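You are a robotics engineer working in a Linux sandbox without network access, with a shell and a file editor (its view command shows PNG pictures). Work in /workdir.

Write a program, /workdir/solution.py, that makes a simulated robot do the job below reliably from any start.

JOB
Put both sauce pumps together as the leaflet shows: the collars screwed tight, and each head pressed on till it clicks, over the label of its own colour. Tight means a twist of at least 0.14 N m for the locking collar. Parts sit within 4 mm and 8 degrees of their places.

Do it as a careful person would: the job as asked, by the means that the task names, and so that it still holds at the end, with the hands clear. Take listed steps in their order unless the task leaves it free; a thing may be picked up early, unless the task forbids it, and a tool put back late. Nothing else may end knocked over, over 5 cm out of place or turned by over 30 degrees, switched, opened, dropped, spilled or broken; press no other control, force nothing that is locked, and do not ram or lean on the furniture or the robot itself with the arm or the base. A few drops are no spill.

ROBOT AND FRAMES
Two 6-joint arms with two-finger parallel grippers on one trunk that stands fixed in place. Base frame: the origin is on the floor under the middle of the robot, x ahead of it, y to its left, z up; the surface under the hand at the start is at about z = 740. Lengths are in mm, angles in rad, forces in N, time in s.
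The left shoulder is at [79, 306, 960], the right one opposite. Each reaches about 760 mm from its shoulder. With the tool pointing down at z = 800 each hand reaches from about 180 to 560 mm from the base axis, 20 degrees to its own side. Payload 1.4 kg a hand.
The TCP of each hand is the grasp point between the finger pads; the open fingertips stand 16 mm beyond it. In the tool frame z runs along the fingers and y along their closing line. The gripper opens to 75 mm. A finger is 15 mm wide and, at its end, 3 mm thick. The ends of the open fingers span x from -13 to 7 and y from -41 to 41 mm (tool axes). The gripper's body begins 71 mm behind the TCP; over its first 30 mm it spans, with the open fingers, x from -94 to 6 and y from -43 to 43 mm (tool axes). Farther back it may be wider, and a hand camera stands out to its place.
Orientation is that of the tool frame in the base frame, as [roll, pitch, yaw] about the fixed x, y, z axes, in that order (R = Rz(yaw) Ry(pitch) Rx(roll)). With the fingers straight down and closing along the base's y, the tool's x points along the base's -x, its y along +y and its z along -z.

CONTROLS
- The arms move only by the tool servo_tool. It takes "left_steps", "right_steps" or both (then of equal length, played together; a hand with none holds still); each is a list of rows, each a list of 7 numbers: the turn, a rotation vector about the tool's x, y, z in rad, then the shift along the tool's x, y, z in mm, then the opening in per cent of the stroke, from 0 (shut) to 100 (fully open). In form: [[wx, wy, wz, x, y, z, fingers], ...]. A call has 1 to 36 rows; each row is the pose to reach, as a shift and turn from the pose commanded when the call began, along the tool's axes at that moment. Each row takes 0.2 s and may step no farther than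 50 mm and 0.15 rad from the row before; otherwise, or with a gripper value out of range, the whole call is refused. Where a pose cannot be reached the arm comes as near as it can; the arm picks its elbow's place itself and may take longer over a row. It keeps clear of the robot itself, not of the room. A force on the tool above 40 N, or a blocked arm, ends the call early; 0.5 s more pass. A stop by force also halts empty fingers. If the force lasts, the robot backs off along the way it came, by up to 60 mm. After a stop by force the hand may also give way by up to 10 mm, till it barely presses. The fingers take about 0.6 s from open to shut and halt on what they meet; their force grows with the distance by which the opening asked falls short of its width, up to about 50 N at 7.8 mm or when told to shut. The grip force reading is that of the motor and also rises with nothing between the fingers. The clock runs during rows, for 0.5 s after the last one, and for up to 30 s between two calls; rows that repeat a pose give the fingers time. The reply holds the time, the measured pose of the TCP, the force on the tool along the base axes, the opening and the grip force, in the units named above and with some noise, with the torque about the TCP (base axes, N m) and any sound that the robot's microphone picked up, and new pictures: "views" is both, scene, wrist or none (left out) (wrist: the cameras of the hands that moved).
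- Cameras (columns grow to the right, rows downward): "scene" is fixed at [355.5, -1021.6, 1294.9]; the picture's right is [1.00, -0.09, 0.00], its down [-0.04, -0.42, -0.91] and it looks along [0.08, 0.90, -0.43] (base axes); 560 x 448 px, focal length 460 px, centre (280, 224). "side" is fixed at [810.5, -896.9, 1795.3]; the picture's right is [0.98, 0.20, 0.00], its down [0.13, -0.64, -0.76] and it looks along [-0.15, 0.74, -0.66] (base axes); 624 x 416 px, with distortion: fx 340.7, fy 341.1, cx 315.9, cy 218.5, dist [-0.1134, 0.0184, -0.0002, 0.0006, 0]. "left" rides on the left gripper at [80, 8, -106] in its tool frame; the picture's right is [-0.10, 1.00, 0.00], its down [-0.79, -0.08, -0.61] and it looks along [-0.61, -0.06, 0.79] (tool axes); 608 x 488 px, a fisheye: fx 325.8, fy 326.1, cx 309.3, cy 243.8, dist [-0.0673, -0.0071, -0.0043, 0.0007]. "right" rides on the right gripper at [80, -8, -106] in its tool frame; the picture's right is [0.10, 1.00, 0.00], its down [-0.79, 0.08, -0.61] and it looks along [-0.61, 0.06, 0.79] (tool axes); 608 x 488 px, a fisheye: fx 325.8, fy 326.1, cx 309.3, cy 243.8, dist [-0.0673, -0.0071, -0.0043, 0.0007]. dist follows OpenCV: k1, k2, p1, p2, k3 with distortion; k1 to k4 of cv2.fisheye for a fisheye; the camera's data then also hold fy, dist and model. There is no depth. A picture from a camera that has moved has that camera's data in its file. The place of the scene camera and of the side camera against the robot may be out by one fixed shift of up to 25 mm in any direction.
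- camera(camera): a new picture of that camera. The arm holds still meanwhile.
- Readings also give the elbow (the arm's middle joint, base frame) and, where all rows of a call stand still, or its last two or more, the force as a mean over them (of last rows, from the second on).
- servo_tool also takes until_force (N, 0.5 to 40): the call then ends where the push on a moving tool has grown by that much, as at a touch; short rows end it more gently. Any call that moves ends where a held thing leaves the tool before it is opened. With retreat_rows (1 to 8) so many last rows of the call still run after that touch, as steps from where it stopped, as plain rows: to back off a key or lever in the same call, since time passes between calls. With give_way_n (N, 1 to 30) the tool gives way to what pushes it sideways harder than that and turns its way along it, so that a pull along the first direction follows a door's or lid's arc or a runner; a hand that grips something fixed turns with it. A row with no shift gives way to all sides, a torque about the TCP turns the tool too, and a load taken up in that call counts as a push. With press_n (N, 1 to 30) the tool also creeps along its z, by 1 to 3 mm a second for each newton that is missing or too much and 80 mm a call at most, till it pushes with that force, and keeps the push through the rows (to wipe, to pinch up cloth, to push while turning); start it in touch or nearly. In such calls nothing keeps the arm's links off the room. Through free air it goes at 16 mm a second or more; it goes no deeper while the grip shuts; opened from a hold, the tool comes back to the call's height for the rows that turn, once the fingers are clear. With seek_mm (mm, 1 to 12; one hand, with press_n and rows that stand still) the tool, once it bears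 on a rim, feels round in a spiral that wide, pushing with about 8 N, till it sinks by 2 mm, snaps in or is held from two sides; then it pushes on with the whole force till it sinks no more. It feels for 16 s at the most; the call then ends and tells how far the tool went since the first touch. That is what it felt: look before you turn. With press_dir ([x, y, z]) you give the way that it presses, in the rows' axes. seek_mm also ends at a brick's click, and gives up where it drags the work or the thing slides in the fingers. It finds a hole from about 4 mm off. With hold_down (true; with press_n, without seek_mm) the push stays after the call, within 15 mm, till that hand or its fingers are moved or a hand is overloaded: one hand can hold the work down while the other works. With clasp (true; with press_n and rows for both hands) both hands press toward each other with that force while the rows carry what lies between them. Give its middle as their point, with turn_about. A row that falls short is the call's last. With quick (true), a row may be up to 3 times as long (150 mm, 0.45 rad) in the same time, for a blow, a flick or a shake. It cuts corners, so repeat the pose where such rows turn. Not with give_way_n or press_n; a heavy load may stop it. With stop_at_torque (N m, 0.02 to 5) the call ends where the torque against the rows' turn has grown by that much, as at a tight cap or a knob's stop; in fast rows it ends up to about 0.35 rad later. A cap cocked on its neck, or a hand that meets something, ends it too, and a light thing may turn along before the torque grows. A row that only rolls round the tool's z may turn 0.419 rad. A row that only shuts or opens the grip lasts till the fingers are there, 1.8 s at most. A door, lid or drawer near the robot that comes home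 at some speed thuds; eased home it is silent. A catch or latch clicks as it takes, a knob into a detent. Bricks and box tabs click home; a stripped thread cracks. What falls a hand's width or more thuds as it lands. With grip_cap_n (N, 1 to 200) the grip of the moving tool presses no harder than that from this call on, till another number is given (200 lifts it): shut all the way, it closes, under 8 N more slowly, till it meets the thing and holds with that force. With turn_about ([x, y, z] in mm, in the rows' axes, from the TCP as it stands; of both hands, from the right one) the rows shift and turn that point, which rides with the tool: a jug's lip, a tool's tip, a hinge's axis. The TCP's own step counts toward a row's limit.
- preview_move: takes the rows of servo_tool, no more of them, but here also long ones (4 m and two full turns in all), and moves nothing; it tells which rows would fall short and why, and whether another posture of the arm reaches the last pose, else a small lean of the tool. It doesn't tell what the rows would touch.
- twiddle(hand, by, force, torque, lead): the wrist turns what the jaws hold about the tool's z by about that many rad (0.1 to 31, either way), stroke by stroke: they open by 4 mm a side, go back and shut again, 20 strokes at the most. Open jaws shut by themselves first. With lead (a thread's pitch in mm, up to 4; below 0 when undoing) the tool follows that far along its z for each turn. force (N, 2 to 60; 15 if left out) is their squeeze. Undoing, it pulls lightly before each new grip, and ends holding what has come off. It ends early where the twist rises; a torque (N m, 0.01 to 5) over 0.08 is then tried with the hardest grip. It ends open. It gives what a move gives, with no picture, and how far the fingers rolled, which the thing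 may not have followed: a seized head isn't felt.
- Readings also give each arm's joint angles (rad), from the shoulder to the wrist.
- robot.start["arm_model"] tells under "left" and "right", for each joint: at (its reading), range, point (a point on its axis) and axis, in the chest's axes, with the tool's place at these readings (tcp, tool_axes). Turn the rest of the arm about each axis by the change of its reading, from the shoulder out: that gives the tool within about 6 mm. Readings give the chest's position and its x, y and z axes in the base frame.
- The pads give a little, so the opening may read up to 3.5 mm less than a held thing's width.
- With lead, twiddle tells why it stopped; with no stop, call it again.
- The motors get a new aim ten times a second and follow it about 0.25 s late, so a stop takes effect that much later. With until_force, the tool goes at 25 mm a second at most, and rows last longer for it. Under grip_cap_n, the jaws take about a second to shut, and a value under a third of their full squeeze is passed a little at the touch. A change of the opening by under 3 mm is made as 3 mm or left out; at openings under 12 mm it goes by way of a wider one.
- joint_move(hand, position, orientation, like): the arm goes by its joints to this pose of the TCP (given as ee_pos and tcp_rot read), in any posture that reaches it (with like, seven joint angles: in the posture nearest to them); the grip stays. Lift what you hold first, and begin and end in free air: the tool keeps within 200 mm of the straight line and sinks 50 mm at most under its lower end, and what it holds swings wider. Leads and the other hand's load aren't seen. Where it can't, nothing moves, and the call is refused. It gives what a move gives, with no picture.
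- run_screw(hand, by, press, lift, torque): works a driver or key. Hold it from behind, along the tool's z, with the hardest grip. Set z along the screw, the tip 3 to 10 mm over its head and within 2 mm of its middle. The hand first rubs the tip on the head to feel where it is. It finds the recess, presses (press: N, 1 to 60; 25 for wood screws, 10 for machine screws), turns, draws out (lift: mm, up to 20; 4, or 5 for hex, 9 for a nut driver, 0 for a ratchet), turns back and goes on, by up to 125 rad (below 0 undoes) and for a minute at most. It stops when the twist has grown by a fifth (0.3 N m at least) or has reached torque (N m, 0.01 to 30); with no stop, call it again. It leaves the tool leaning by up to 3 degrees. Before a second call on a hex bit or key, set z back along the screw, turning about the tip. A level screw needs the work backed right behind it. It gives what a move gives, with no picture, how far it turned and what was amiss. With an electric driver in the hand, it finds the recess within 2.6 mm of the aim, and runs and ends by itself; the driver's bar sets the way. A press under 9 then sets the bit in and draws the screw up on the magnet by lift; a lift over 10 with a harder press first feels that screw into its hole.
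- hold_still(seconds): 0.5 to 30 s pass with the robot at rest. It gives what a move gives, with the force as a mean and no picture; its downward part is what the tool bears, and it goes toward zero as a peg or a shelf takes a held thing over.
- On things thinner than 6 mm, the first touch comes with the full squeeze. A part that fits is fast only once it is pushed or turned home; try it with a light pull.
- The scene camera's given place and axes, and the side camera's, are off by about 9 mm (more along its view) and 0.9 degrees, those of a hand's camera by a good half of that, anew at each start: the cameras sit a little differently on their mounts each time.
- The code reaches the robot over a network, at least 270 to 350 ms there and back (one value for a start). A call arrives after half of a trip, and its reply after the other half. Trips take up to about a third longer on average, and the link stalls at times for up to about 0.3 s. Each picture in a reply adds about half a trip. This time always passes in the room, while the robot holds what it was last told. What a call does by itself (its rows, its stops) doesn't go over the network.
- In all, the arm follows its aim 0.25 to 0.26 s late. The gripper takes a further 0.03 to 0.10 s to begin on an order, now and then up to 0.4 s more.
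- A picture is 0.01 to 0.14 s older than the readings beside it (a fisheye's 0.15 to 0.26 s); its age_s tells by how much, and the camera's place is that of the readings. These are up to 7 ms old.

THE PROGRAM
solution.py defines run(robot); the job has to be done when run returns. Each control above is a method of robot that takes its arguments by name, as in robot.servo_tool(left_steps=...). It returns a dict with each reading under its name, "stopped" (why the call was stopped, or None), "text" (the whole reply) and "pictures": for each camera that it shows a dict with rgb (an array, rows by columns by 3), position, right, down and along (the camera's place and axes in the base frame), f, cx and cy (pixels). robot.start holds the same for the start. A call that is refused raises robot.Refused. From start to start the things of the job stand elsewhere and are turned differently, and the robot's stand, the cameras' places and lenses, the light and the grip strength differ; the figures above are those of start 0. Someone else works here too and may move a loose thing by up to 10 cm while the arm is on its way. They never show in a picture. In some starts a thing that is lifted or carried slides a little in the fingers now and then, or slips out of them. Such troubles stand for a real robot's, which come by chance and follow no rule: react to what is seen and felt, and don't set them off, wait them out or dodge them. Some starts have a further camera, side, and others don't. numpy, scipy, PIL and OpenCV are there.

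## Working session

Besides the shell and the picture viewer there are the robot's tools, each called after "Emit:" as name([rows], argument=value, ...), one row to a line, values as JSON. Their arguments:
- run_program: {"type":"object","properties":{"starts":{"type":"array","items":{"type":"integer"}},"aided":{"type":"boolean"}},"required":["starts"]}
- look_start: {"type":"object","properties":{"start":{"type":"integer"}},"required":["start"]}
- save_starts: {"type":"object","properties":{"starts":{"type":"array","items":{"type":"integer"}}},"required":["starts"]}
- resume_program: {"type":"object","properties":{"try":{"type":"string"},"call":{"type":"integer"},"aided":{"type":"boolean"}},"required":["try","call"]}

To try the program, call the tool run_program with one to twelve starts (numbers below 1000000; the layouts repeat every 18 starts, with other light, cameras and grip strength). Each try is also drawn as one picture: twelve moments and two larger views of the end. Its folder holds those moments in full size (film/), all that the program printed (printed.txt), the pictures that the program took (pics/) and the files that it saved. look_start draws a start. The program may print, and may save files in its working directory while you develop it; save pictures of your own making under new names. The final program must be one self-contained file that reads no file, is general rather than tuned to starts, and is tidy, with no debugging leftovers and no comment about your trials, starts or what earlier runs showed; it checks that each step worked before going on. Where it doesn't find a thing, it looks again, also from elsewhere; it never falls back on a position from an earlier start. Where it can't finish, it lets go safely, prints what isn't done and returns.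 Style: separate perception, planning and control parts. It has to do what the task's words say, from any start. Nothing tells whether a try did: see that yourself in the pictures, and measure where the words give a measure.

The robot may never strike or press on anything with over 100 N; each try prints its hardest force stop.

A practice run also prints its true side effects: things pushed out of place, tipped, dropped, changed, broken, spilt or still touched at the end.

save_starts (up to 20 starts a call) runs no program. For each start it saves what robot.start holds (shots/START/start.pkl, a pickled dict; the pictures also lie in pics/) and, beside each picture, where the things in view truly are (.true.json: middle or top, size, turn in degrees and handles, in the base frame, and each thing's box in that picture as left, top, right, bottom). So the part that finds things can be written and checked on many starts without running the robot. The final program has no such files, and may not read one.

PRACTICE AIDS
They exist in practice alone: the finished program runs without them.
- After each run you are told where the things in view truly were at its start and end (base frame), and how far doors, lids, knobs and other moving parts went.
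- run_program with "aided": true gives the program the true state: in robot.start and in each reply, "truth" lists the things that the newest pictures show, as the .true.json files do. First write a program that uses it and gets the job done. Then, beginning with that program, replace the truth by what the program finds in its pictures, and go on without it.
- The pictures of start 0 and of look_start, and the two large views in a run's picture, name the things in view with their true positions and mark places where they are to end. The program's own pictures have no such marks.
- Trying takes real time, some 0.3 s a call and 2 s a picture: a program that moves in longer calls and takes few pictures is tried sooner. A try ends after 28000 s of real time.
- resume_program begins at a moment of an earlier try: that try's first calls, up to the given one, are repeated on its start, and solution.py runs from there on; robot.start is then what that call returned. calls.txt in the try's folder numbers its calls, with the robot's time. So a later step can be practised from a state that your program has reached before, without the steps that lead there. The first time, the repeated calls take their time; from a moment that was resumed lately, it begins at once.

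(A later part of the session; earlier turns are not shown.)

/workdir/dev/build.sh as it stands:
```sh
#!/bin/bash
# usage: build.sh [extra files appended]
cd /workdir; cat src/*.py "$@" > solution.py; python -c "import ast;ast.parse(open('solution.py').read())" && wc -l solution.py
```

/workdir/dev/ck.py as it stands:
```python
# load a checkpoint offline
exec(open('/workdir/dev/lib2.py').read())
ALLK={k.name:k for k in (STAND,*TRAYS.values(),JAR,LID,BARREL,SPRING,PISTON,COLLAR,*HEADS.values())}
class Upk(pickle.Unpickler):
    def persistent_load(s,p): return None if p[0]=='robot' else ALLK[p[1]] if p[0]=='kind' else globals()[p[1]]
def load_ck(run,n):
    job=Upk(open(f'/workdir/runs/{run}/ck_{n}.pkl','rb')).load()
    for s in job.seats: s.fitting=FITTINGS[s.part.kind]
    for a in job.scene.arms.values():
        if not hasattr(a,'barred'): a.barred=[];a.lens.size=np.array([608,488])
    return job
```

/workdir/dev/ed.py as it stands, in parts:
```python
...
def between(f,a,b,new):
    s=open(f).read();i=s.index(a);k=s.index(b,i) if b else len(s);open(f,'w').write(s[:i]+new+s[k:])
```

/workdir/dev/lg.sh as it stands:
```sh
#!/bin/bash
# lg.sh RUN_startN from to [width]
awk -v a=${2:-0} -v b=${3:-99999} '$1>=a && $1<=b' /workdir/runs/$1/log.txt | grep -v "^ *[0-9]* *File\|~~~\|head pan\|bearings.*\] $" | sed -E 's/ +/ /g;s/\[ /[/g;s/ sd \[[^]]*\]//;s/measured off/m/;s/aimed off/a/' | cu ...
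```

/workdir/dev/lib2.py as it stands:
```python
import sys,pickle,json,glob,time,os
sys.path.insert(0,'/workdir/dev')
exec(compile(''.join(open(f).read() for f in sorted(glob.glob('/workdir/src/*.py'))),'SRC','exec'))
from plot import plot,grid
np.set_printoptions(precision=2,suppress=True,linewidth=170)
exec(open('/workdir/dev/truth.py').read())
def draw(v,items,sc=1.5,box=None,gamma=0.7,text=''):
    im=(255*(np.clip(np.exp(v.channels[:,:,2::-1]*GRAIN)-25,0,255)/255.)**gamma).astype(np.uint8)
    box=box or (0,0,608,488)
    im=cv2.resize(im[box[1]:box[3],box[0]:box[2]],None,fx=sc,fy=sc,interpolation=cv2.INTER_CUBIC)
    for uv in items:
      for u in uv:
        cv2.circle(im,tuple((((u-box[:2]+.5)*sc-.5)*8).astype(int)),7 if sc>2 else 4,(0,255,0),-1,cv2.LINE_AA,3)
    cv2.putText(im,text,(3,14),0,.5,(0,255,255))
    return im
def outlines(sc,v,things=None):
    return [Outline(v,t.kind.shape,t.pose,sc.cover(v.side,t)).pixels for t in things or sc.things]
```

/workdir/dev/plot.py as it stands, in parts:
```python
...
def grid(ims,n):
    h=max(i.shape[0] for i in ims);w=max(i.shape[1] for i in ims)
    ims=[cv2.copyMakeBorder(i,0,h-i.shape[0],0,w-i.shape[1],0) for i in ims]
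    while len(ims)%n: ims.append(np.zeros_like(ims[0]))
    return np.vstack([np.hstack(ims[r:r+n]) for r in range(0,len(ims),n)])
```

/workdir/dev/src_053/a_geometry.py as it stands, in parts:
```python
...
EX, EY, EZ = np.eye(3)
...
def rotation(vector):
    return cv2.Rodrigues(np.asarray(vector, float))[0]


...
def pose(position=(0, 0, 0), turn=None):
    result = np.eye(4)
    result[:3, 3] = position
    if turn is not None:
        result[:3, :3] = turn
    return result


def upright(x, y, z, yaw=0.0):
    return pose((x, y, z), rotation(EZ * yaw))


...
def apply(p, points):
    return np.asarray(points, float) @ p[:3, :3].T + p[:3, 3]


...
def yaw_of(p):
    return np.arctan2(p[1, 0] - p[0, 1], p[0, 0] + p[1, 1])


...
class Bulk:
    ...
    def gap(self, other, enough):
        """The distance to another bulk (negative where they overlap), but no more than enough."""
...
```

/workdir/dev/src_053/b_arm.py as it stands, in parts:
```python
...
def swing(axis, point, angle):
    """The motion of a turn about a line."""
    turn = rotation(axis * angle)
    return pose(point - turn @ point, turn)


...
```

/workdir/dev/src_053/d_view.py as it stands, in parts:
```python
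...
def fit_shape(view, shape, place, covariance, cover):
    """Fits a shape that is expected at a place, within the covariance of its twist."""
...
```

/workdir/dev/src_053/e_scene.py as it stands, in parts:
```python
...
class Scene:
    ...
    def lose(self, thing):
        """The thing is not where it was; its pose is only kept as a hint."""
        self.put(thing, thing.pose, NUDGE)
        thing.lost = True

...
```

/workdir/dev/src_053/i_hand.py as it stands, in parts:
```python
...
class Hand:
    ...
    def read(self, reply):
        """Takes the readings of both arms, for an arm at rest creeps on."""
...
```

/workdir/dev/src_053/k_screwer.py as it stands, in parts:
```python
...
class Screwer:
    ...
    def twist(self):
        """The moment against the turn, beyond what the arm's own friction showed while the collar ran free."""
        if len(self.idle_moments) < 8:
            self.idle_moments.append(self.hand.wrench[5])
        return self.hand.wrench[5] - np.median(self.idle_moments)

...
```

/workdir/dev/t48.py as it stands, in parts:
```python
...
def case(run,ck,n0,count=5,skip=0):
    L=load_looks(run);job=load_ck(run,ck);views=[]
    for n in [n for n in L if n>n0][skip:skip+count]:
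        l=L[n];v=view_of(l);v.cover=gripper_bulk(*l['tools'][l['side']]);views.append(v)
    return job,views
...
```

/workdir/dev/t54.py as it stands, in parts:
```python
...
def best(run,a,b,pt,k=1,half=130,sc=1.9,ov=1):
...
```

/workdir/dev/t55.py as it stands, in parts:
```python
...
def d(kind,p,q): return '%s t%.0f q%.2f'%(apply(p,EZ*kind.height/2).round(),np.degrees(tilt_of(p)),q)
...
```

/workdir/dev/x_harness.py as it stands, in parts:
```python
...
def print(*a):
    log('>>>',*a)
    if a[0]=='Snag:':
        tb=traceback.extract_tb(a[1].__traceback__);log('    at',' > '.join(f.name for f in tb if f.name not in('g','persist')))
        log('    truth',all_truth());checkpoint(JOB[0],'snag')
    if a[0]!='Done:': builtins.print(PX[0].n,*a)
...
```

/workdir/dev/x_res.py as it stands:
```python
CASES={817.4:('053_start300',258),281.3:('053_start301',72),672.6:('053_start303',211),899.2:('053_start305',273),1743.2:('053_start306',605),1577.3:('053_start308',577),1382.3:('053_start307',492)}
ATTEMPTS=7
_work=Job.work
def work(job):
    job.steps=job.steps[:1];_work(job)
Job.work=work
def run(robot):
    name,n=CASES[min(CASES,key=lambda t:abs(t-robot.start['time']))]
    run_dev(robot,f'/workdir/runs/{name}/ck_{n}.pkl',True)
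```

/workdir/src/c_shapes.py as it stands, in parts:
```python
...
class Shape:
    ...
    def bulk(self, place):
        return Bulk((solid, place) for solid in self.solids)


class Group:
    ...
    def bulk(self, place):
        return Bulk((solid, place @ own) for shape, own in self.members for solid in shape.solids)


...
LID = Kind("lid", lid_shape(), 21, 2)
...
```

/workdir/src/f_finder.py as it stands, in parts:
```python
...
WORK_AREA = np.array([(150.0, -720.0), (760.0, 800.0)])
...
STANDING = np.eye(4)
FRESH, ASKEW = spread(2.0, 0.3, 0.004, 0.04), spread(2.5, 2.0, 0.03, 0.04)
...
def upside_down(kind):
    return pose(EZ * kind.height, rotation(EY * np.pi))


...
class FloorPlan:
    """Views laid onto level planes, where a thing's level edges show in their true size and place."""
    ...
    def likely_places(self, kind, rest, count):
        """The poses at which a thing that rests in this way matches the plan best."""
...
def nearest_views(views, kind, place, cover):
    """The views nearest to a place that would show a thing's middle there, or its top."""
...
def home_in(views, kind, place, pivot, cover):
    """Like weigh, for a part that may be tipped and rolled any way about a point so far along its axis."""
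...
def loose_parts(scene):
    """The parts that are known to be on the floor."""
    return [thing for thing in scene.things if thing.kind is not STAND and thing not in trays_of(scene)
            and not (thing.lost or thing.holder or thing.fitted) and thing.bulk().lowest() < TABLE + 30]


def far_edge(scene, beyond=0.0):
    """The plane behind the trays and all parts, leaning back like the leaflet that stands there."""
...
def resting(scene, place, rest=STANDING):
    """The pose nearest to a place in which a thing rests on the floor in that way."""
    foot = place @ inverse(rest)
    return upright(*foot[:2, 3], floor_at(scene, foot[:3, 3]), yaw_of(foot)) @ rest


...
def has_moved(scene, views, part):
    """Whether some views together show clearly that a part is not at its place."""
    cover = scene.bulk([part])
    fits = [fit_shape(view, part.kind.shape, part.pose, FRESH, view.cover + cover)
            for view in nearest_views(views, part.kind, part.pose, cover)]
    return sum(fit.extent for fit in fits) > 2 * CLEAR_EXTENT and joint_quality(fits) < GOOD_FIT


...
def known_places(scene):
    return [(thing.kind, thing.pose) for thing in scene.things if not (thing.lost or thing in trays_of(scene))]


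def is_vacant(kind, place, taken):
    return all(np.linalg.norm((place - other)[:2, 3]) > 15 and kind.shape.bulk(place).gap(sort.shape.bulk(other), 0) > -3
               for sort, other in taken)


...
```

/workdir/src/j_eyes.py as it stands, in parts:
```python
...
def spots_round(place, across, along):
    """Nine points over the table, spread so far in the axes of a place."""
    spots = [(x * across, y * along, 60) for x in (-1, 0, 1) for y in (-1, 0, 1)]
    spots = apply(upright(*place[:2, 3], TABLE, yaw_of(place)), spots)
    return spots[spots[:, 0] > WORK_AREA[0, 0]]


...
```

```bash
cd /workdir && dev/lg.sh 058_start305 273 440 260 | grep -v "look \|SHIFTED" | head -40; cat dev/t54.py; cat dev/vw.py
```

```text
 290 finds toppl lid 5 views [440 352 756]/t171:0.35
 290 finds find_ lid 5 views [440 352 756]/t171:0.30
 290 finds toppl piston 5 views [433 384 789]/t14:0.62 [526 266 762]/t109:0.08
 290 finds find_ piston 5 views [433 384 789]/t14:0.57 [526 266 762]/t109:0.03
 292 confirm piston [433. 384. 789.] 0.57 True
 300 finds toppl lid 10 views 
 300 finds find_ lid 10 views 
 328 finds toppl lid 20 views [485 -493 750]/t175:0.20
 328 finds find_ lid 20 views [354 685 750]/t0:0.24 [485 -493 750]/t175:0.15
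 354 finds toppl lid 30 views [457 -474 758]/t168:0.18
 354 finds find_ lid 30 views [470 -508 750]/t0:0.24
 354 >>> Snag: the lid was not found
 354 at run_dev > recover > find_again > search
 354 truth sta [359 62 765] y54 t0 jar [388 104 798] y-126 t0 lid [433 352 761] y-115 t15 bar [526 390 799] y-94 t0 spr [481 319 774] y-94 t0 pis [427 387 789] y-83 t14 jar [328 18 798] y54 t0 lid [328 18 856] y-126 t0 bar [391 -443 795] y27 t0 spr [463 -190 7
 354 CHECKPOINT snag rss 262 t 1241.4 wall 1060 cpu 60
 354 CHECKPOINT fitting the red pump's lid rss 262 t 1241.4 wall 1060 cpu 60
 354 >>> Snag: no grip takes the lid to its place
 354 at do > fetch > plan_move
 354 truth sta [359 62 765] y54 t0 jar [388 104 798] y-126 t0 lid [433 352 761] y-115 t15 bar [526 390 799] y-94 t0 spr [481 319 774] y-94 t0 pis [427 387 789] y-83 t14 jar [328 18 798] y54 t0 lid [328 18 856] y-126 t0 bar [391 -443 795] y27 t0 spr [463 -190 7
 354 CHECKPOINT snag rss 262 t 1241.4 wall 1061 cpu 61
 367 finds toppl lid 5 views 
 367 finds find_ lid 5 views 
 379 finds toppl lid 10 views 
 379 finds find_ lid 10 views 
 403 finds toppl lid 20 views 
 403 finds find_ lid 20 views [352 682 750]/t0:0.31
 430 finds toppl lid 30 views [485 -487 755]/t180:0.17
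 430 finds find_ lid 30 views [485 -487 755]/t180:0.12
 430 >>> Snag: the lid was not found
 430 at recover > find_again > search
 430 truth sta [359 62 765] y54 t0 jar [388 104 798] y-126 t0 lid [433 352 761] y-115 t15 bar [526 390 799] y-94 t0 spr [481 319 774] y-94 t0 pis [427 387 789] y-83 t14 jar [328 18 798] y54 t0 lid [328 18 856] y-126 t0 bar [391 -443 795] y27 t0 spr [463 -190 7
 430 CHECKPOINT snag rss 262 t 1553.8 wall 1334 cpu 101
exec(open('/workdir/dev/vw.py').read().split("if __name__")[0])
# best picture of a point among the looks in a range
def best(run,a,b,pt,k=1,half=130,sc=1.9,ov=1):
    L=load_looks(run);pt=np.array(pt,float);c=[]
    for n,l in L.items():
        if a<=n<=b and 'camera' in l:
            v=view_of(l);u=v.project(pt)
            if 60<u[0]<548 and 50<u[1]<400 and not gripper_bulk(*l['tools'][l['side']]).hides(l['camera'][:3,3],pt[None],15)[0]: c.append((np.linalg.norm(l['camera'][:3,3]-pt),n))
    out=[]
    for _,n in sorted(c)[:k]:
        l=L[n];v=view_of(l);u=np.clip(v.project(pt),(half,half*.8),(608-half,488-half*.8)).astype(int)
        items=[Outline(v,ALLK[m].shape,p,cover_of(l,i)).pixels for i,(m,p,f,lost,h) in enumerate(l['things']) if not lost] if ov else []
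        out.append(draw(v,items,sc,(u[0]-half,u[1]-int(half*.8),u[0]+half,u[1]+int(half*.8)),0.7,'%s %d'%(run[-3:],n)))
    return out
if __name__=='__main__':
    ims=best('053_start300',259,275,(300,420,754))+best('053_start300',307,345,(331,426,754))+best('053_start301',73,86,(459,-389,796))+best('053_start302',55,110,(421,-470,785))+best('053_start303',212,228,(435,291,754))+best('053_start305',274,305,(433,352,761))
    cv2.imwrite('/workdir/v/a.jpg',grid(ims,3),[1,85])
# usage: vw.py run n1,n2,.. [half-size] [scale] [overlay 0/1] [cols]
exec(open('/workdir/dev/lib2.py').read())
ALLK={k.name:k for k in (STAND,*TRAYS.values(),JAR,LID,BARREL,SPRING,PISTON,COLLAR,*HEADS.values())}
def load_looks(run):
    d=glob.glob(f'/workdir/runs/{run}*')[0];L=pickle.load(open(d+'/looks.pkl','rb'))
    pics=sorted(glob.glob(d+'/pics/*.png'),key=lambda f:int(os.path.basename(f).split('_')[0]))
    if 'k' in L[0]:
        for l in L: l['file']=pics[l['k']]
    else:
        for l,p in zip(L,pics[-len(L):]): l['file']=p
    return {l['n']:l for l in L}
def view_of(l):
    f,c,dist=l['lens']
    v=View(dict(rgb=cv2.imread(l['file'])[:,:,::-1],f=f[0],fy=f[1],cx=c[0],cy=c[1],dist=dist,position=l['camera'][:3,3],right=l['camera'][:3,0],down=l['camera'][:3,1],along=l['camera'][:3,2]),l['side'],None)
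    return v
def cover_of(l,but):
    return Bulk([pc for i,(n,p,fo,lost,h) in enumerate(l['things']) if i!=but and not lost for pc in ALLK[n].shape.bulk(p).pieces]+[pc for t,o in l['tools'].values() for pc in gripper_bulk(t,o).pieces])
def show(l,half=90,sc=2.5,overlay=1):
    v=view_of(l);fo=[(n,p) for n,p,f,_,h in l['things'] if f]
    held=[(n,p) for n,p,f,_,h in l['things'] if h]
    items=[Outline(v,ALLK[n].shape,p,cover_of(l,i)).pixels for i,(n,p,f,lost,h) in enumerate(l['things']) if not lost] if overlay else []
    box=None
    if half and fo:
        n,p=(held or fo)[-1];u=v.project(apply(p,EZ*(8 if held else ALLK[n].height*float(os.environ.get("ZF",.6)))));u=np.clip(u,(half,half*.8),(608-half,488-half*.8)).astype(int)
        box=(u[0]-half,u[1]-int(half*.8),u[0]+half,u[1]+int(half*.8))
    return draw(v,items,sc,box,0.7,'%d %s'%(l['n'],l['side']))
if __name__=='__main__':
    a=sys.argv;L=load_looks(a[1]);half=int(a[3]) if len(a)>3 else 90;sc=float(a[4]) if len(a)>4 else 2.5
    ov=[int(c) for c in a[5]] if len(a)>5 else [1]
    cv2.imwrite('/workdir/v/a.jpg',grid([show(L[int(n)],half,sc,o) for n in a[2].split(',') for o in ov],int(a[6]) if len(a)>6 else 2),[1,88])
```

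```bash
cd /workdir && export OMP_NUM_THREADS=1 OPENBLAS_NUM_THREADS=1 && cat > dev/t62.py <<'E'
__name__='x'
exec(open('/workdir/dev/t54.py').read())
ims=best('058_start305',274,440,(433,352,761),k=4,half=90,sc=2.8,ov=0)
cv2.imwrite('/workdir/v/a.jpg',grid(ims,2),[1,85])
E
python dev/t62.py; sed -n 176,200p src/c_shapes.py; cat dev/t55.py
```

```text
    shape.solids.append(Solid([(*corner, z) for corner in outline for z in (0, 105)]))
    return shape


def ribs_shape():
    shape = Shape(3)
    for sign in (1, -1):
        shape.prism(rounded_rectangle(16, 3, 0, (0, sign * 22)), 14, 21, ANY,
                    top_outline=rounded_rectangle(16, 2, 0, (0, sign * 23)))
    return shape


def lid_shape():
    shape = ribs_shape()
    shape.prism(rounded_rectangle(24.6, 38.7), 0, 6, DARK, top_outline=rounded_rectangle(25.8, 39.8))
    shape.prism(rounded_rectangle(29, 43), 6, 14, DARK, top_cue=ANY)
    shape.ring(13.4, 14, ANY, (0, 1), (-1, 0))
    shape.ring(13.4, 0, ANY, (0, -1), (-1, 0))
    return shape


def barrel_shape():
    shape = Shape(2.5)
    shape.turned(13, 0, 80, ANY, ends=(True, False))
    shape.prism(rounded_rectangle(18, 18), 80, 87.7, ANY)
exec(open('/workdir/dev/t48.py').read().split("for run,ck,n0")[0])
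CASES=(('053_start300',258,5),('053_start300',306,5),('053_start303',211,4),('053_start305',273,5),('053_start302',54,5),('053_start306',792,5))
def d(kind,p,q): return '%s t%.0f q%.2f'%(apply(p,EZ*kind.height/2).round(),np.degrees(tilt_of(p)),q)
if __name__=='__main__':
  for run,ck,cnt in CASES:
    job,views=case(run,ck,ck,cnt);sc=job.scene
    part=next(t for t in sc.things if t.lost);kind=part.kind
    pts=spots_round(part.pose,90,90)
    area=np.clip([pts[:, :2].min(0) - 200, pts[:, :2].max(0) + 200], *WORK_AREA)
    plan=FloorPlan(views,area,limit=far_edge(sc,25))
    print('==',run,ck,kind.name)
    print('  as is',' | '.join(d(kind,p,q) for p,q in find_places(sc,plan,kind,1,())[:3]))
    out=[]
    for t in sc.things:
        if t in job.eyes.parts and not(t.lost or t.fitted):
            cover=sc.bulk([t]);vs=nearest_views(views,t.kind,t.pose,cover)
            fits=[fit_shape(v,t.kind.shape,t.pose,spread(1.5,1.5,.005,.02),v.cover+cover) for v in vs]
            if fits and sum(f.extent for f in fits)>20:
                q=joint_quality(fits,0.001);out.append('%s %.2f/%d'%(t.kind.name,q,sum(f.extent for f in fits)))
                if q<0.42: sc.lose(t)
    print('  neighbours',out)
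    print('  after',' | '.join(d(kind,p,q) for p,q in find_places(sc,plan,kind,1,())[:3]),flush=True)
```

View /workdir/v/a.jpg

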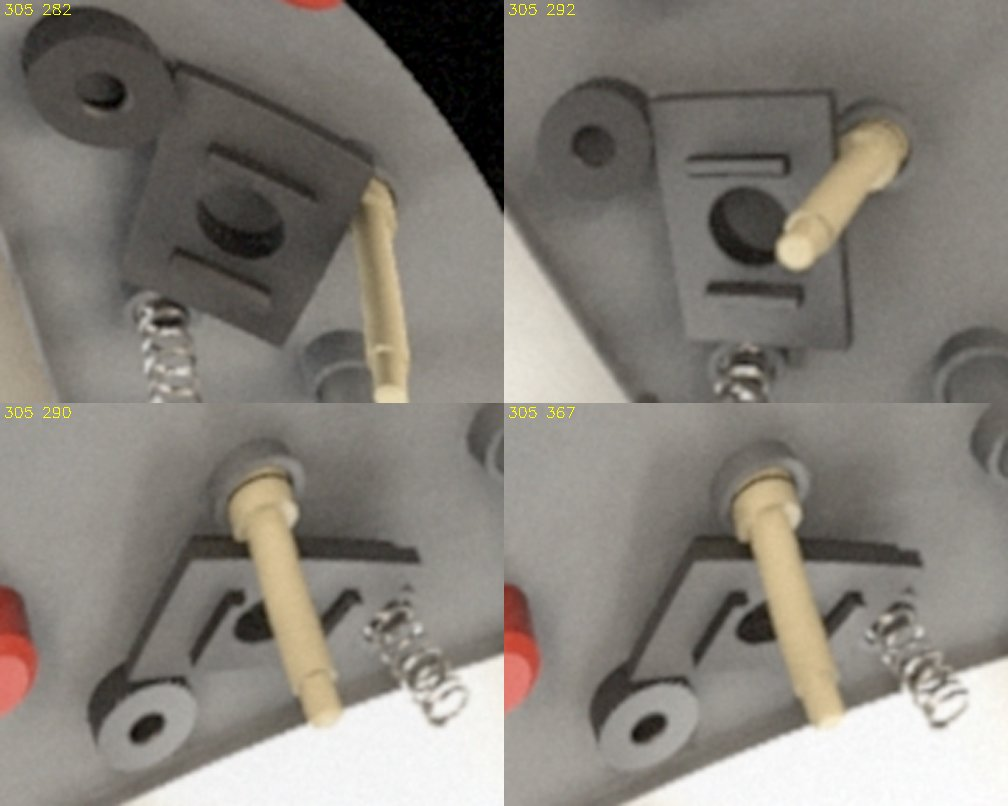

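```bash
cd /workdir && export OMP_NUM_THREADS=1 OPENBLAS_NUM_THREADS=1 && cat dev/t48.py | head -30; cat > dev/t63.py <<'E'
__name__='x'
exec(open('/workdir/dev/t55.py').read())
job,views=case('053_start305',273,273,5);sc=job.scene
part=next(t for t in sc.things if t.lost);kind=part.kind
pts=spots_round(part.pose,90,90)
area=np.clip([pts[:, :2].min(0) - 200, pts[:, :2].max(0) + 200], *WORK_AREA)
for t in loose_parts(sc):
    if has_moved(sc,views,t): print('moved',t.kind.name);sc.lose(t)
plan=FloorPlan(views,area,limit=far_edge(sc,25))
cover,known=sc.bulk(),known_places(sc)
for rest in (STANDING,upside_down(LID)):
    for p in plan.likely_places(kind,rest,6):
        p=resting(sc,p,rest);print(apply(p,EZ*10).round(),'yaw %.0f'%np.degrees(yaw_of(p)),is_vacant(kind,p,known),d(kind,*home_in(views,kind,p,kind.height,cover)))
print('true-ish')
for az in range(0,360,45):
    p=upright(440,352,752,np.radians(-115));p=swing(rotation(EZ*np.radians(az))[0],apply(p,EZ*10),0.26)@p
    r=home_in(views,kind,p,10,cover);print(az,d(kind,*r),is_vacant(kind,r[0],known))
E
python dev/t63.py
```

```text
exec(open('/workdir/dev/vw.py').read().split("if __name__")[0])
exec(open('/workdir/dev/ck.py').read().split('\n',2)[2])
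def case(run,ck,n0,count=5,skip=0):
    L=load_looks(run);job=load_ck(run,ck);views=[]
    for n in [n for n in L if n>n0][skip:skip+count]:
        l=L[n];v=view_of(l);v.cover=gripper_bulk(*l['tools'][l['side']]);views.append(v)
    return job,views
for run,ck,n0,cnt in (('044_start206',76,0,4),('044_start206',76,0,14),('044_start207',413,413,5),('038_start100',406,406,5),('038_start101',264,264,5),('038_start103',245,245,5),('038_start104',333,333,5),('044_start205',264,264,4),('044_start205',295,295,4),('044_start205',365,365,4),('044_start205',498,498,5)):
    job,views=case(run,ck,n0,cnt);sc=job.scene
    part=next(t for t in sc.things if t.lost) if any(t.lost for t in sc.things) else job.seat.part
    kind=part.kind;t0=time.time()
    pts=spots_round(part.pose,90,90) if n0 else np.array([(300,-500,0),(500,500,0)])
    area=np.clip([pts[:, :2].min(0) - 200, pts[:, :2].max(0) + 200], *WORK_AREA)
    r=find_places(sc,FloorPlan(views,area,limit=far_edge(sc,25)),kind,1,job.seat.halts() if n0 else ())
    print('==',run,ck,kind.name,' | '.join('%s t%.0f %.2f'%(apply(p,EZ*kind.height/2).round(),np.degrees(tilt_of(p)),q) for p,q in r[:4]),'%.0f s'%(time.time()-t0),flush=True)
moved piston
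[438. 345. 754.] yaw 67 False [438. 347. 761.] t14 q0.61
[459. 335. 754.] yaw 63 False [458. 342. 757.] t21 q0.31
[460. 335. 754.] yaw 63 False [459. 342. 756.] t20 q0.33
[421. 351. 754.] yaw 59 False [438. 347. 761.] t14 q0.61
[477. 314. 754.] yaw 177 False [479. 314. 761.] t10 q0.20
[475. 305. 754.] yaw 177 False [477. 308. 751.] t1 q0.16
[444. 353. 755.] yaw 0 True [440. 352. 757.] t171 q0.33
[426. 363. 755.] yaw 0 False [430. 361. 752.] t171 q0.26
[463. 330. 755.] yaw 0 False [455. 334. 770.] t178 q0.30
[415. 347. 755.] yaw 0 False [417. 349. 756.] t178 q0.30
[468. 344. 755.] yaw 0 False [462. 343. 755.] t159 q0.16
[472. 315. 755.] yaw 0 False [471. 327. 758.] t164 q0.15
true-ish
0 [438. 347. 761.] t14 q0.61 False
45 [438. 347. 761.] t14 q0.61 False
90 [438. 347. 761.] t14 q0.61 False
135 [438. 347. 761.] t14 q0.61 False
180 [437. 350. 764.] t7 q0.33 True
225 [439. 345. 759.] t1 q0.45 False
270 [438. 347. 761.] t14 q0.61 False
315 [438. 347. 761.] t14 q0.61 False
```

```bash
cd /workdir && export OMP_NUM_THREADS=1 OPENBLAS_NUM_THREADS=1 && cat > dev/t63.py <<'E'
__name__='x'
exec(open('/workdir/dev/t55.py').read())
job,views=case('053_start305',273,273,5);sc=job.scene
part=next(t for t in sc.things if t.lost);kind=part.kind
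for t in loose_parts(sc):
    if has_moved(sc,views,t): print('moved',t.kind.name);sc.lose(t)
cover,known=sc.bulk(),known_places(sc)
p0=upright(438,345,744,np.radians(67));p,q=home_in(views,kind,p0,21,cover)
for t in loose_parts(sc):
    g=kind.shape.bulk(p).gap(t.bulk(),20)
    if g<20:
        cv=sc.bulk([t]);fits=[fit_shape(v,t.kind.shape,t.pose,FRESH,v.cover+cv) for v in nearest_views(views,t.kind,t.pose,cv)]
        print(t.kind.name,t.pose[:3,3].round(),round(g,1),round(kind.shape.bulk(p0).gap(t.bulk(),20),1),[(round(f.quality,2),round(f.extent),f.twist[:3].round(1)) for f in fits])
E
python dev/t63.py; grep -n "def gap" -A28 src/a_geometry.py | head -70
```

```text
moved piston
collar [397. 326. 744.] -5.2 -5.8 [(np.float64(0.35), 45, array([-5.8, -5.8, -0.1])), (np.float64(0.79), 35, array([-7.6, -8. ,  0.2]))]
spring [486. 313. 743.] 5.9 4.8 [(np.float64(0.87), 13, array([-0.9,  0.5,  0. ])), (np.float64(0.9), 23, array([0.9, 1.6, 0. ])), (np.float64(0.92), 24, array([-1.7,  0.6, -0.1])), (np.float64(0.82), 21, array([-0.7,  1.6, -0.1]))]
156:    def gap(self, other, enough):
157-        """The distance to another bulk (negative where they overlap), but no more than enough."""
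158-        apart = np.linalg.norm(self.middles[:, None] - other.middles, axis=2) - self.radii[:, None] - other.radii
159-        for i, k in np.argwhere(apart < enough):
160-            (first, first_place), (second, second_place) = self.pieces[i], other.pieces[k]
161-            forth = inverse(second_place) @ first_place
162-            back = inverse(forth)
163-            if max(second.distance(apply(forth, first.middle)) - first.radius,
164-                   first.distance(apply(back, second.middle)) - second.radius) < enough:
165-                enough = min(enough, second.distance(apply(forth, first.outline)).min(),
166-                             first.distance(apply(back, second.outline)).min())
167-        return enough
168-
169-    def hides(self, eye, points, margin):
170-        """Whether any of it stands between the eye and each point."""
171-        hidden = np.zeros(len(points), bool)
172-        if not self.pieces:
173-            return hidden
174-        sight, to_middles = points - eye, self.middles - eye
175-        lengths = (sight * sight).sum(1)[:, None]
176-        products = sight @ to_middles.T
177-        along = np.clip(products / lengths, 0, 1)
178-        near = along * (along * lengths - 2 * products) + (to_middles ** 2).sum(1) < (self.radii + abs(margin)) ** 2
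179-        for k in np.flatnonzero(near.any(0)):
180-            solid, back, asked = self.pieces[k][0], inverse(self.pieces[k][1]), near[:, k] & ~hidden
181-            hidden[asked] = solid.hides(apply(back, eye), apply(back, points[asked]), margin)
182-        return hidden
```

```bash
cd /workdir && export OMP_NUM_THREADS=1 OPENBLAS_NUM_THREADS=1 && (python dev/t48.py > /tmp/t48_before.txt 2>&1 & python dev/t55.py > /tmp/t55_before.txt 2>&1 & wait) ; python - <<'E'
exec(open('dev/ed.py').read())
between('src/f_finder.py','def is_vacant','def best_apart','''def is_vacant(kind, place, taken):
    """Whether a thing has room at a place; things of another kind may have been nudged aside a little."""
    bulk = kind.shape.bulk(place)
    return all(np.linalg.norm((place - other)[:2, 3]) > 15 and bulk.gap(sort.shape.bulk(other), 0) > (-3 if sort is kind else -8)
               for sort, other in taken)


''')
E
(python dev/t48.py > /tmp/t48_after.txt 2>&1 & python dev/t55.py > /tmp/t55_after.txt 2>&1 & wait); cut -c1-200 /tmp/t48_before.txt; echo; cut -c1-200 /tmp/t48_after.txt; echo;  grep -v neigh /tmp/t55_before.txt | cut -c1-160; echo; grep -v neigh /tmp/t55_after.txt | cut -c1-160; nproc
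```

```text
== 044_start206 76 piston [ 358. -265.  788.] t0 0.60 | [205. 257. 761.] t80 0.26 | [ 345. -508.  784.] t0 0.24 | [ 282. -511.  784.] t0 0.21 7 s
== 044_start206 76 piston [ 358. -266.  788.] t0 0.75 | [ 428. -191.  788.] t0 0.03 2 s
== 044_start207 413 spring [ 502. -107.  761.] t108 0.71 | [469. -87. 774.] t0 0.27 | [ 493. -133.  774.] t0 0.24 | [ 307. -104.  746.] t86 0.18 8 s
== 038_start100 406 barrel [661. 412. 765.] t106 0.60 | [519. 319. 799.] t0 0.25 | [429. 371. 799.] t0 0.22 | [582. 354. 772.] t103 0.07 25 s
== 038_start101 264 barrel [511. 368. 802.] t16 0.51 | [349. 283. 799.] t0 0.19 | [432. 251. 776.] t93 0.15 18 s
== 038_start103 245 barrel [ 517. -333.  767.] t95 0.54 | [617. -93. 803.] t30 0.26 | [ 327. -346.  799.] t0 0.23 | [422. -61. 795.] t0 0.20 28 s
== 038_start104 333 barrel [547. 338. 800.] t32 0.57 | [344. 227. 799.] t0 0.23 | [ 515. -272.  799.] t0 0.22 | [388. 229. 799.] t0 0.17 23 s
== 044_start205 264 barrel [ 432. -341.  768.] t75 0.56 | [ 340. -377.  795.] t0 0.27 | [ 451. -121.  795.] t5 0.17 | [ 380. -388.  795.] t0 0.00 18 s
== 044_start205 295 barrel [ 435. -321.  772.] t108 0.24 | [247. 562. 799.] t0 0.24 | [ 451. -117.  799.] t0 0.22 | [398. -70. 799.] t0 0.21 18 s
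== 044_start205 365 barrel [ 342. -171.  760.] t86 0.63 | [ 315. -120.  765.] t94 0.44 | [ 365. -379.  795.] t0 0.28 | [ 411. -378.  788.] t4 0.19 19 s
== 044_start205 498 barrel [331. 317. 756.] t86 0.69 | [341. 374. 759.] t93 0.41 | [247. 197. 888.] t1 0.38 | [257. 197. 877.] t1 0.37 14 s

== 044_start206 76 piston [ 358. -265.  788.] t0 0.60 | [205. 257. 761.] t80 0.26 | [ 345. -508.  784.] t0 0.24 | [ 282. -511.  784.] t0 0.21 6 s
== 044_start206 76 piston [ 358. -266.  788.] t0 0.75 | [ 428. -191.  788.] t0 0.03 2 s
== 044_start207 413 spring [ 502. -107.  761.] t108 0.71 | [469. -87. 774.] t0 0.27 | [ 493. -133.  774.] t0 0.24 | [ 460. -108.  772.] t16 0.18 8 s
== 038_start100 406 barrel [661. 412. 765.] t106 0.60 | [519. 319. 799.] t0 0.25 | [429. 371. 799.] t0 0.22 | [501. 434. 799.] t0 0.19 27 s
== 038_start101 264 barrel [511. 368. 802.] t16 0.51 | [349. 283. 799.] t0 0.19 | [429. 246. 778.] t76 0.15 20 s
== 038_start103 245 barrel [ 517. -333.  767.] t95 0.54 | [617. -93. 803.] t30 0.26 | [ 327. -346.  799.] t0 0.23 | [422. -61. 795.] t0 0.20 28 s
== 038_start104 333 barrel [547. 338. 800.] t32 0.57 | [344. 227. 799.] t0 0.23 | [ 515. -272.  799.] t0 0.22 | [388. 229. 799.] t0 0.17 27 s
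== 044_start205 264 barrel [ 432. -341.  768.] t75 0.56 | [ 340. -377.  795.] t0 0.27 | [ 451. -121.  795.] t5 0.17 | [ 380. -388.  795.] t0 0.00 16 s
== 044_start205 295 barrel [ 435. -321.  772.] t108 0.24 | [247. 562. 799.] t0 0.24 | [ 451. -117.  799.] t0 0.22 | [398. -70. 799.] t0 0.21 20 s
== 044_start205 365 barrel [ 342. -171.  760.] t86 0.63 | [ 315. -120.  765.] t94 0.44 | [ 224. -144.  799.] t0 0.32 | [ 365. -379.  795.] t0 0.28 20 s
== 044_start205 498 barrel [331. 317. 756.] t86 0.69 | [341. 374. 759.] t93 0.41 | [247. 197. 888.] t1 0.38 | [257. 197. 877.] t1 0.37 16 s

== 053_start300 258 lid
  as is [302. 421. 755.] t180 q0.49 | [287. 411. 754.] t0 q0.28
  after [302. 421. 755.] t179 q0.47 | [288. 411. 754.] t0 q0.29
== 053_start300 306 lid
  as is [278. 406. 754.] t0 q0.24
  after [333. 426. 754.] t179 q0.46 | [365. 436. 754.] t0 q0.34 | [278. 406. 754.] t0 q0.24
== 053_start303 211 lid
  as is [446. 292. 751.] t180 q0.51 | [589. 273. 750.] t0 q0.12
  after [442. 291. 754.] t179 q0.48 | [589. 273. 750.] t0 q0.12
== 053_start305 273 lid
  as is 
  after [438. 347. 760.] t14 q0.55
== 053_start302 54 jar
  as is [ 262. -167.  800.] t4 q0.24 | [ 519. -385.  796.] t0 q0.15 | [ 522. -193.  806.] t84 q0.13
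  after [ 262. -167.  800.] t4 q0.24 | [ 468. -227.  788.] t90 q0.16 | [ 516. -385.  796.] t0 q0.14
== 053_start306 792 collar
  as is 
  after 

== 053_start300 258 lid
  as is [302. 421. 755.] t180 q0.49 | [287. 411. 754.] t0 q0.28
  after [302. 421. 755.] t179 q0.47 | [288. 411. 754.] t0 q0.29
== 053_start300 306 lid
  as is [333. 426. 754.] t179 q0.45 | [351. 418. 754.] t178 q0.22
  after [333. 426. 754.] t179 q0.46 | [365. 436. 754.] t0 q0.34 | [278. 406. 754.] t0 q0.24
== 053_start303 211 lid
  as is [446. 292. 751.] t180 q0.51 | [429. 292. 754.] t0 q0.24 | [589. 273. 750.] t0 q0.12
  after [442. 291. 754.] t179 q0.48 | [589. 273. 750.] t0 q0.12
== 053_start305 273 lid
  as is [438. 347. 761.] t14 q0.60
  after [438. 347. 760.] t14 q0.55
== 053_start302 54 jar
  as is [ 262. -167.  800.] t4 q0.24 | [ 519. -385.  796.] t0 q0.15 | [ 522. -193.  806.] t84 q0.13
  after [ 262. -167.  800.] t4 q0.24 | [ 468. -227.  788.] t90 q0.16 | [ 516. -385.  796.] t0 q0.14
== 053_start306 792 collar
  as is 
  after 
1
```

```bash
cd /workdir && sed -i 's/ATTEMPTS=7/ATTEMPTS=5/' dev/x_res.py && dev/build.sh dev/x_harness.py dev/x_res.py
```

```text
3024 solution.py
```

Emit:
resume_program(try="053_start305", call=273, aided=true)

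```text
start 305: the program ran to its end; ended at 1286 s after 108 calls; force stops 0; side effects: pumps lid chilli was dropped, not set down; pumps lid mustard was dropped, not set down; pumps jar mustard was dropped, not set down; picture: runs/059_start305/film.png
truly, at the start (base frame, mm): sauce pump stand middle [359.0, 62.0, 765.0], turned 54.0 degrees; sauce jar middle [516.0, 472.0, 796.0], turned -94.0 degrees; jar lid middle [367.0, 482.0, 754.0], turned -94.0 degrees; pump barrel middle [526.0, 390.0, 799.0], turned -94.0 degrees; pump spring middle [481.0, 319.0, 774.0], turned -94.0 degrees; pump piston middle [431.0, 396.0, 788.0], turned -94.0 degrees; sauce jar middle [513.0, -335.0, 796.0], turned -147.0 degrees; jar lid middle [358.0, -342.0, 754.0], turned -81.0 degrees; pump barrel middle [391.0, -443.0, 795.0], turned 27.0 degrees; pump spring middle [463.0, -190.0, 774.0], turned -90.0 degrees; pump piston middle [408.0, -263.0, 788.0], turned -90.0 degrees; locking collar middle [392.0, 330.0, 752.0], turned -4.0 degrees; yellow pump head middle [296.0, -245.0, 758.0], turned -90.0 degrees; locking collar middle [373.0, -195.0, 752.0], turned 0.0 degrees; red pump head middle [318.0, 385.0, 758.0], turned -94.0 degrees; left sauce pump tray middle [427.0, 408.0, 749.0], turned -94.0 degrees
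truly, at the end (base frame, mm): sauce pump stand middle [359.0, 62.0, 765.0], turned 54.0 degrees; sauce jar middle [389.0, 104.0, 798.0], turned -126.0 degrees; jar lid middle [389.0, 104.0, 856.0], turned 54.0 degrees; pump barrel middle [526.0, 390.0, 799.0], turned -94.0 degrees; pump spring middle [481.0, 319.0, 774.0], turned -94.0 degrees; pump piston middle [431.0, 396.0, 788.0], turned -83.0 degrees; sauce jar middle [328.0, 18.0, 798.0], turned 54.0 degrees; jar lid middle [329.0, 18.0, 856.0], turned -126.0 degrees; pump barrel middle [391.0, -443.0, 795.0], turned 27.0 degrees; pump spring middle [463.0, -190.0, 774.0], turned -90.0 degrees; pump piston middle [408.0, -263.0, 788.0], turned -90.0 degrees; locking collar middle [384.0, 322.0, 752.0], turned 6.0 degrees; yellow pump head middle [296.0, -245.0, 758.0], turned -90.0 degrees; locking collar middle [373.0, -195.0, 752.0], turned 0.0 degrees; red pump head middle [318.0, 385.0, 758.0], turned -94.0 degrees; left sauce pump tray middle [427.0, 408.0, 749.0], turned -94.0 degrees
297 Snag: the collar is not where it was
331 Snag: the piston is not where it was
381 Both pumps are together.
```

Emit:
resume_program(try="053_start306", call=605, aided=true)

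```text
start 306: the program ran to its end; ended at 1870 s after 31 calls; force stops 0; side effects: none; picture: runs/060_start306/film.png
truly, at the start (base frame, mm): sauce pump stand middle [361.0, -27.0, 765.0], turned -18.0 degrees; sauce jar middle [498.0, 384.0, 796.0], turned -98.0 degrees; jar lid middle [350.0, 403.0, 754.0], turned -98.0 degrees; pump barrel middle [502.0, 300.0, 799.0], turned -98.0 degrees; pump spring middle [453.0, 233.0, 774.0], turned -98.0 degrees; pump piston middle [408.0, 313.0, 788.0], turned -98.0 degrees; sauce jar middle [506.0, -378.0, 796.0], turned 88.0 degrees; jar lid middle [336.0, -351.0, 754.0], turned 16.0 degrees; pump barrel middle [299.0, -495.0, 795.0], turned 175.0 degrees; pump spring middle [463.0, -240.0, 774.0], turned -90.0 degrees; pump piston middle [408.0, -313.0, 788.0], turned -90.0 degrees; locking collar middle [364.0, 250.0, 752.0], turned -8.0 degrees; yellow pump head middle [384.0, -502.0, 754.0], turned 60.0 degrees; locking collar middle [373.0, -245.0, 752.0], turned 0.0 degrees; red pump head middle [295.0, 310.0, 758.0], turned -98.0 degrees; left sauce pump tray middle [405.0, 326.0, 749.0], turned -98.0 degrees
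truly, at the end (base frame, mm): sauce pump stand middle [361.0, -27.0, 765.0], turned -18.0 degrees; sauce jar middle [311.0, -10.0, 798.0], turned 162.0 degrees; jar lid middle [310.0, -10.0, 855.0], turned 162.0 degrees; pump barrel middle [310.0, -9.0, 834.0], turned -109.0 degrees; pump piston middle [309.0, -9.0, 889.0], turned -148.0 degrees; sauce jar middle [409.0, -45.0, 798.0], turned 162.0 degrees; jar lid middle [408.0, -45.0, 855.0], turned 162.0 degrees; pump barrel middle [407.0, -45.0, 834.0], turned -108.0 degrees; pump spring middle [407.0, -43.0, 815.0], turned 175.0 degrees; pump piston middle [407.0, -45.0, 889.0], turned -48.0 degrees; locking collar middle [306.0, 150.0, 748.0], turned -93.0 degrees; yellow pump head middle [384.0, -502.0, 754.0], turned 60.0 degrees; locking collar middle [373.0, -245.0, 752.0], turned 0.0 degrees; red pump head middle [294.0, 310.0, 758.0], turned -98.0 degrees; right sauce pump tray middle [403.0, -325.0, 749.0], turned -90.0 degrees; left sauce pump tray middle [405.0, 326.0, 749.0], turned -98.0 degrees
625 Snag: the collar is upside down
632 Snag: the right arm fell short
636 Snag: no grip takes the collar to its place
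636 Snag: no grip takes the collar to its place
636 Snag: no grip takes the collar to its place
636 Giving up: 5 attempts were in vain
636 Not done: fitting the yellow pump's collar
```

```bash
cd /workdir && dev/lg.sh 060_start306 605 640 230 | grep -v "SHIFTED" | head -50
```

```text
 612 look l 
 614 look l 
 617 look l 
 620 look l 
 622 look l 
 622 finds find_ collar 5 views [303 145 748]/t0:0.78 [174 135 748]/t0:0.38 [175 178 748]/t0:0.34
 623 CHECKPOINT fitting the yellow pump's collar rss 168 t 1810.6 wall 1605 cpu 6
 623 TAKE collar left at [303. 145. 740.] tilt 0 pitch 10 cost 1.1 h 3
 625 look l *collar:0.83/43
 625 >>> Snag: the collar is upside down
 625 at do > fetch > pick_up > take > reach_for > inspect
 625 truth sta [361 -27 765] y-18 t0 jar [311 -10 798] y162 t0 lid [310 -10 855] y162 t0 bar [310 -9 834] y-109 t0 spr [310 -8 815] y176 t0 pis [309 -9 889] y-148 t0 jar [409 -45 798] y162 t0 lid [408 -45 855] y162 t0 bar [407 -45
 625 CHECKPOINT snag rss 193 t 1816.1 wall 1610 cpu 7
 627 TAKE collar right at [303. 144. 756.] tilt 180 pitch 20 cost 14.3 h 7
 630 look r *collar:0.89/37
 631 ! servo_tool None ["right hand out of reach, approached as far as the arm can: row 8 (row 8: the arm would meet the robot's body; short by 9.0 mm and 0.0 rad)"] 59.9 50.0
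 632 >>> Snag: the right arm fell short
 632 at do > fetch > pick_up > take > reach_for > travel > follow > play
 632 truth sta [361 -27 765] y-18 t0 jar [311 -10 798] y162 t0 lid [310 -10 855] y162 t0 bar [310 -9 834] y-109 t0 spr [310 -8 815] y176 t0 pis [309 -9 889] y-148 t0 jar [409 -45 798] y162 t0 lid [408 -45 855] y162 t0 bar [407 -45
 632 CHECKPOINT snag rss 193 t 1854.4 wall 1648 cpu 20
 636 >>> Snag: no grip takes the collar to its place
 636 at do > fetch > plan_move
 636 truth sta [361 -27 765] y-18 t0 jar [311 -10 798] y162 t0 lid [310 -10 855] y162 t0 bar [310 -9 834] y-109 t0 spr [310 -8 815] y176 t0 pis [309 -9 889] y-148 t0 jar [409 -45 798] y162 t0 lid [408 -45 855] y162 t0 bar [407 -45
 636 CHECKPOINT snag rss 193 t 1870.0 wall 1670 cpu 31
 636 >>> Snag: no grip takes the collar to its place
 636 at do > fetch > plan_move
 636 truth sta [361 -27 765] y-18 t0 jar [311 -10 798] y162 t0 lid [310 -10 855] y162 t0 bar [310 -9 834] y-109 t0 spr [310 -8 815] y176 t0 pis [309 -9 889] y-148 t0 jar [409 -45 798] y162 t0 lid [408 -45 855] y162 t0 bar [407 -45
 636 CHECKPOINT snag rss 193 t 1870.0 wall 1681 cpu 42
 636 >>> Snag: no grip takes the collar to its place
 636 at do > fetch > plan_move
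 636 truth sta [361 -27 765] y-18 t0 jar [311 -10 798] y162 t0 lid [310 -10 855] y162 t0 bar [310 -9 834] y-109 t0 spr [310 -8 815] y176 t0 pis [309 -9 889] y-148 t0 jar [409 -45 798] y162 t0 lid [408 -45 855] y162 t0 bar [407 -45
 636 CHECKPOINT snag rss 193 t 1870.0 wall 1692 cpu 53
 636 >>> Giving up: 5 attempts were in vain
 636 >>> Not done: fitting the yellow pump's collar
 636 CHECKPOINT end rss 193 t 1870.0 wall 1692 cpu 53
```

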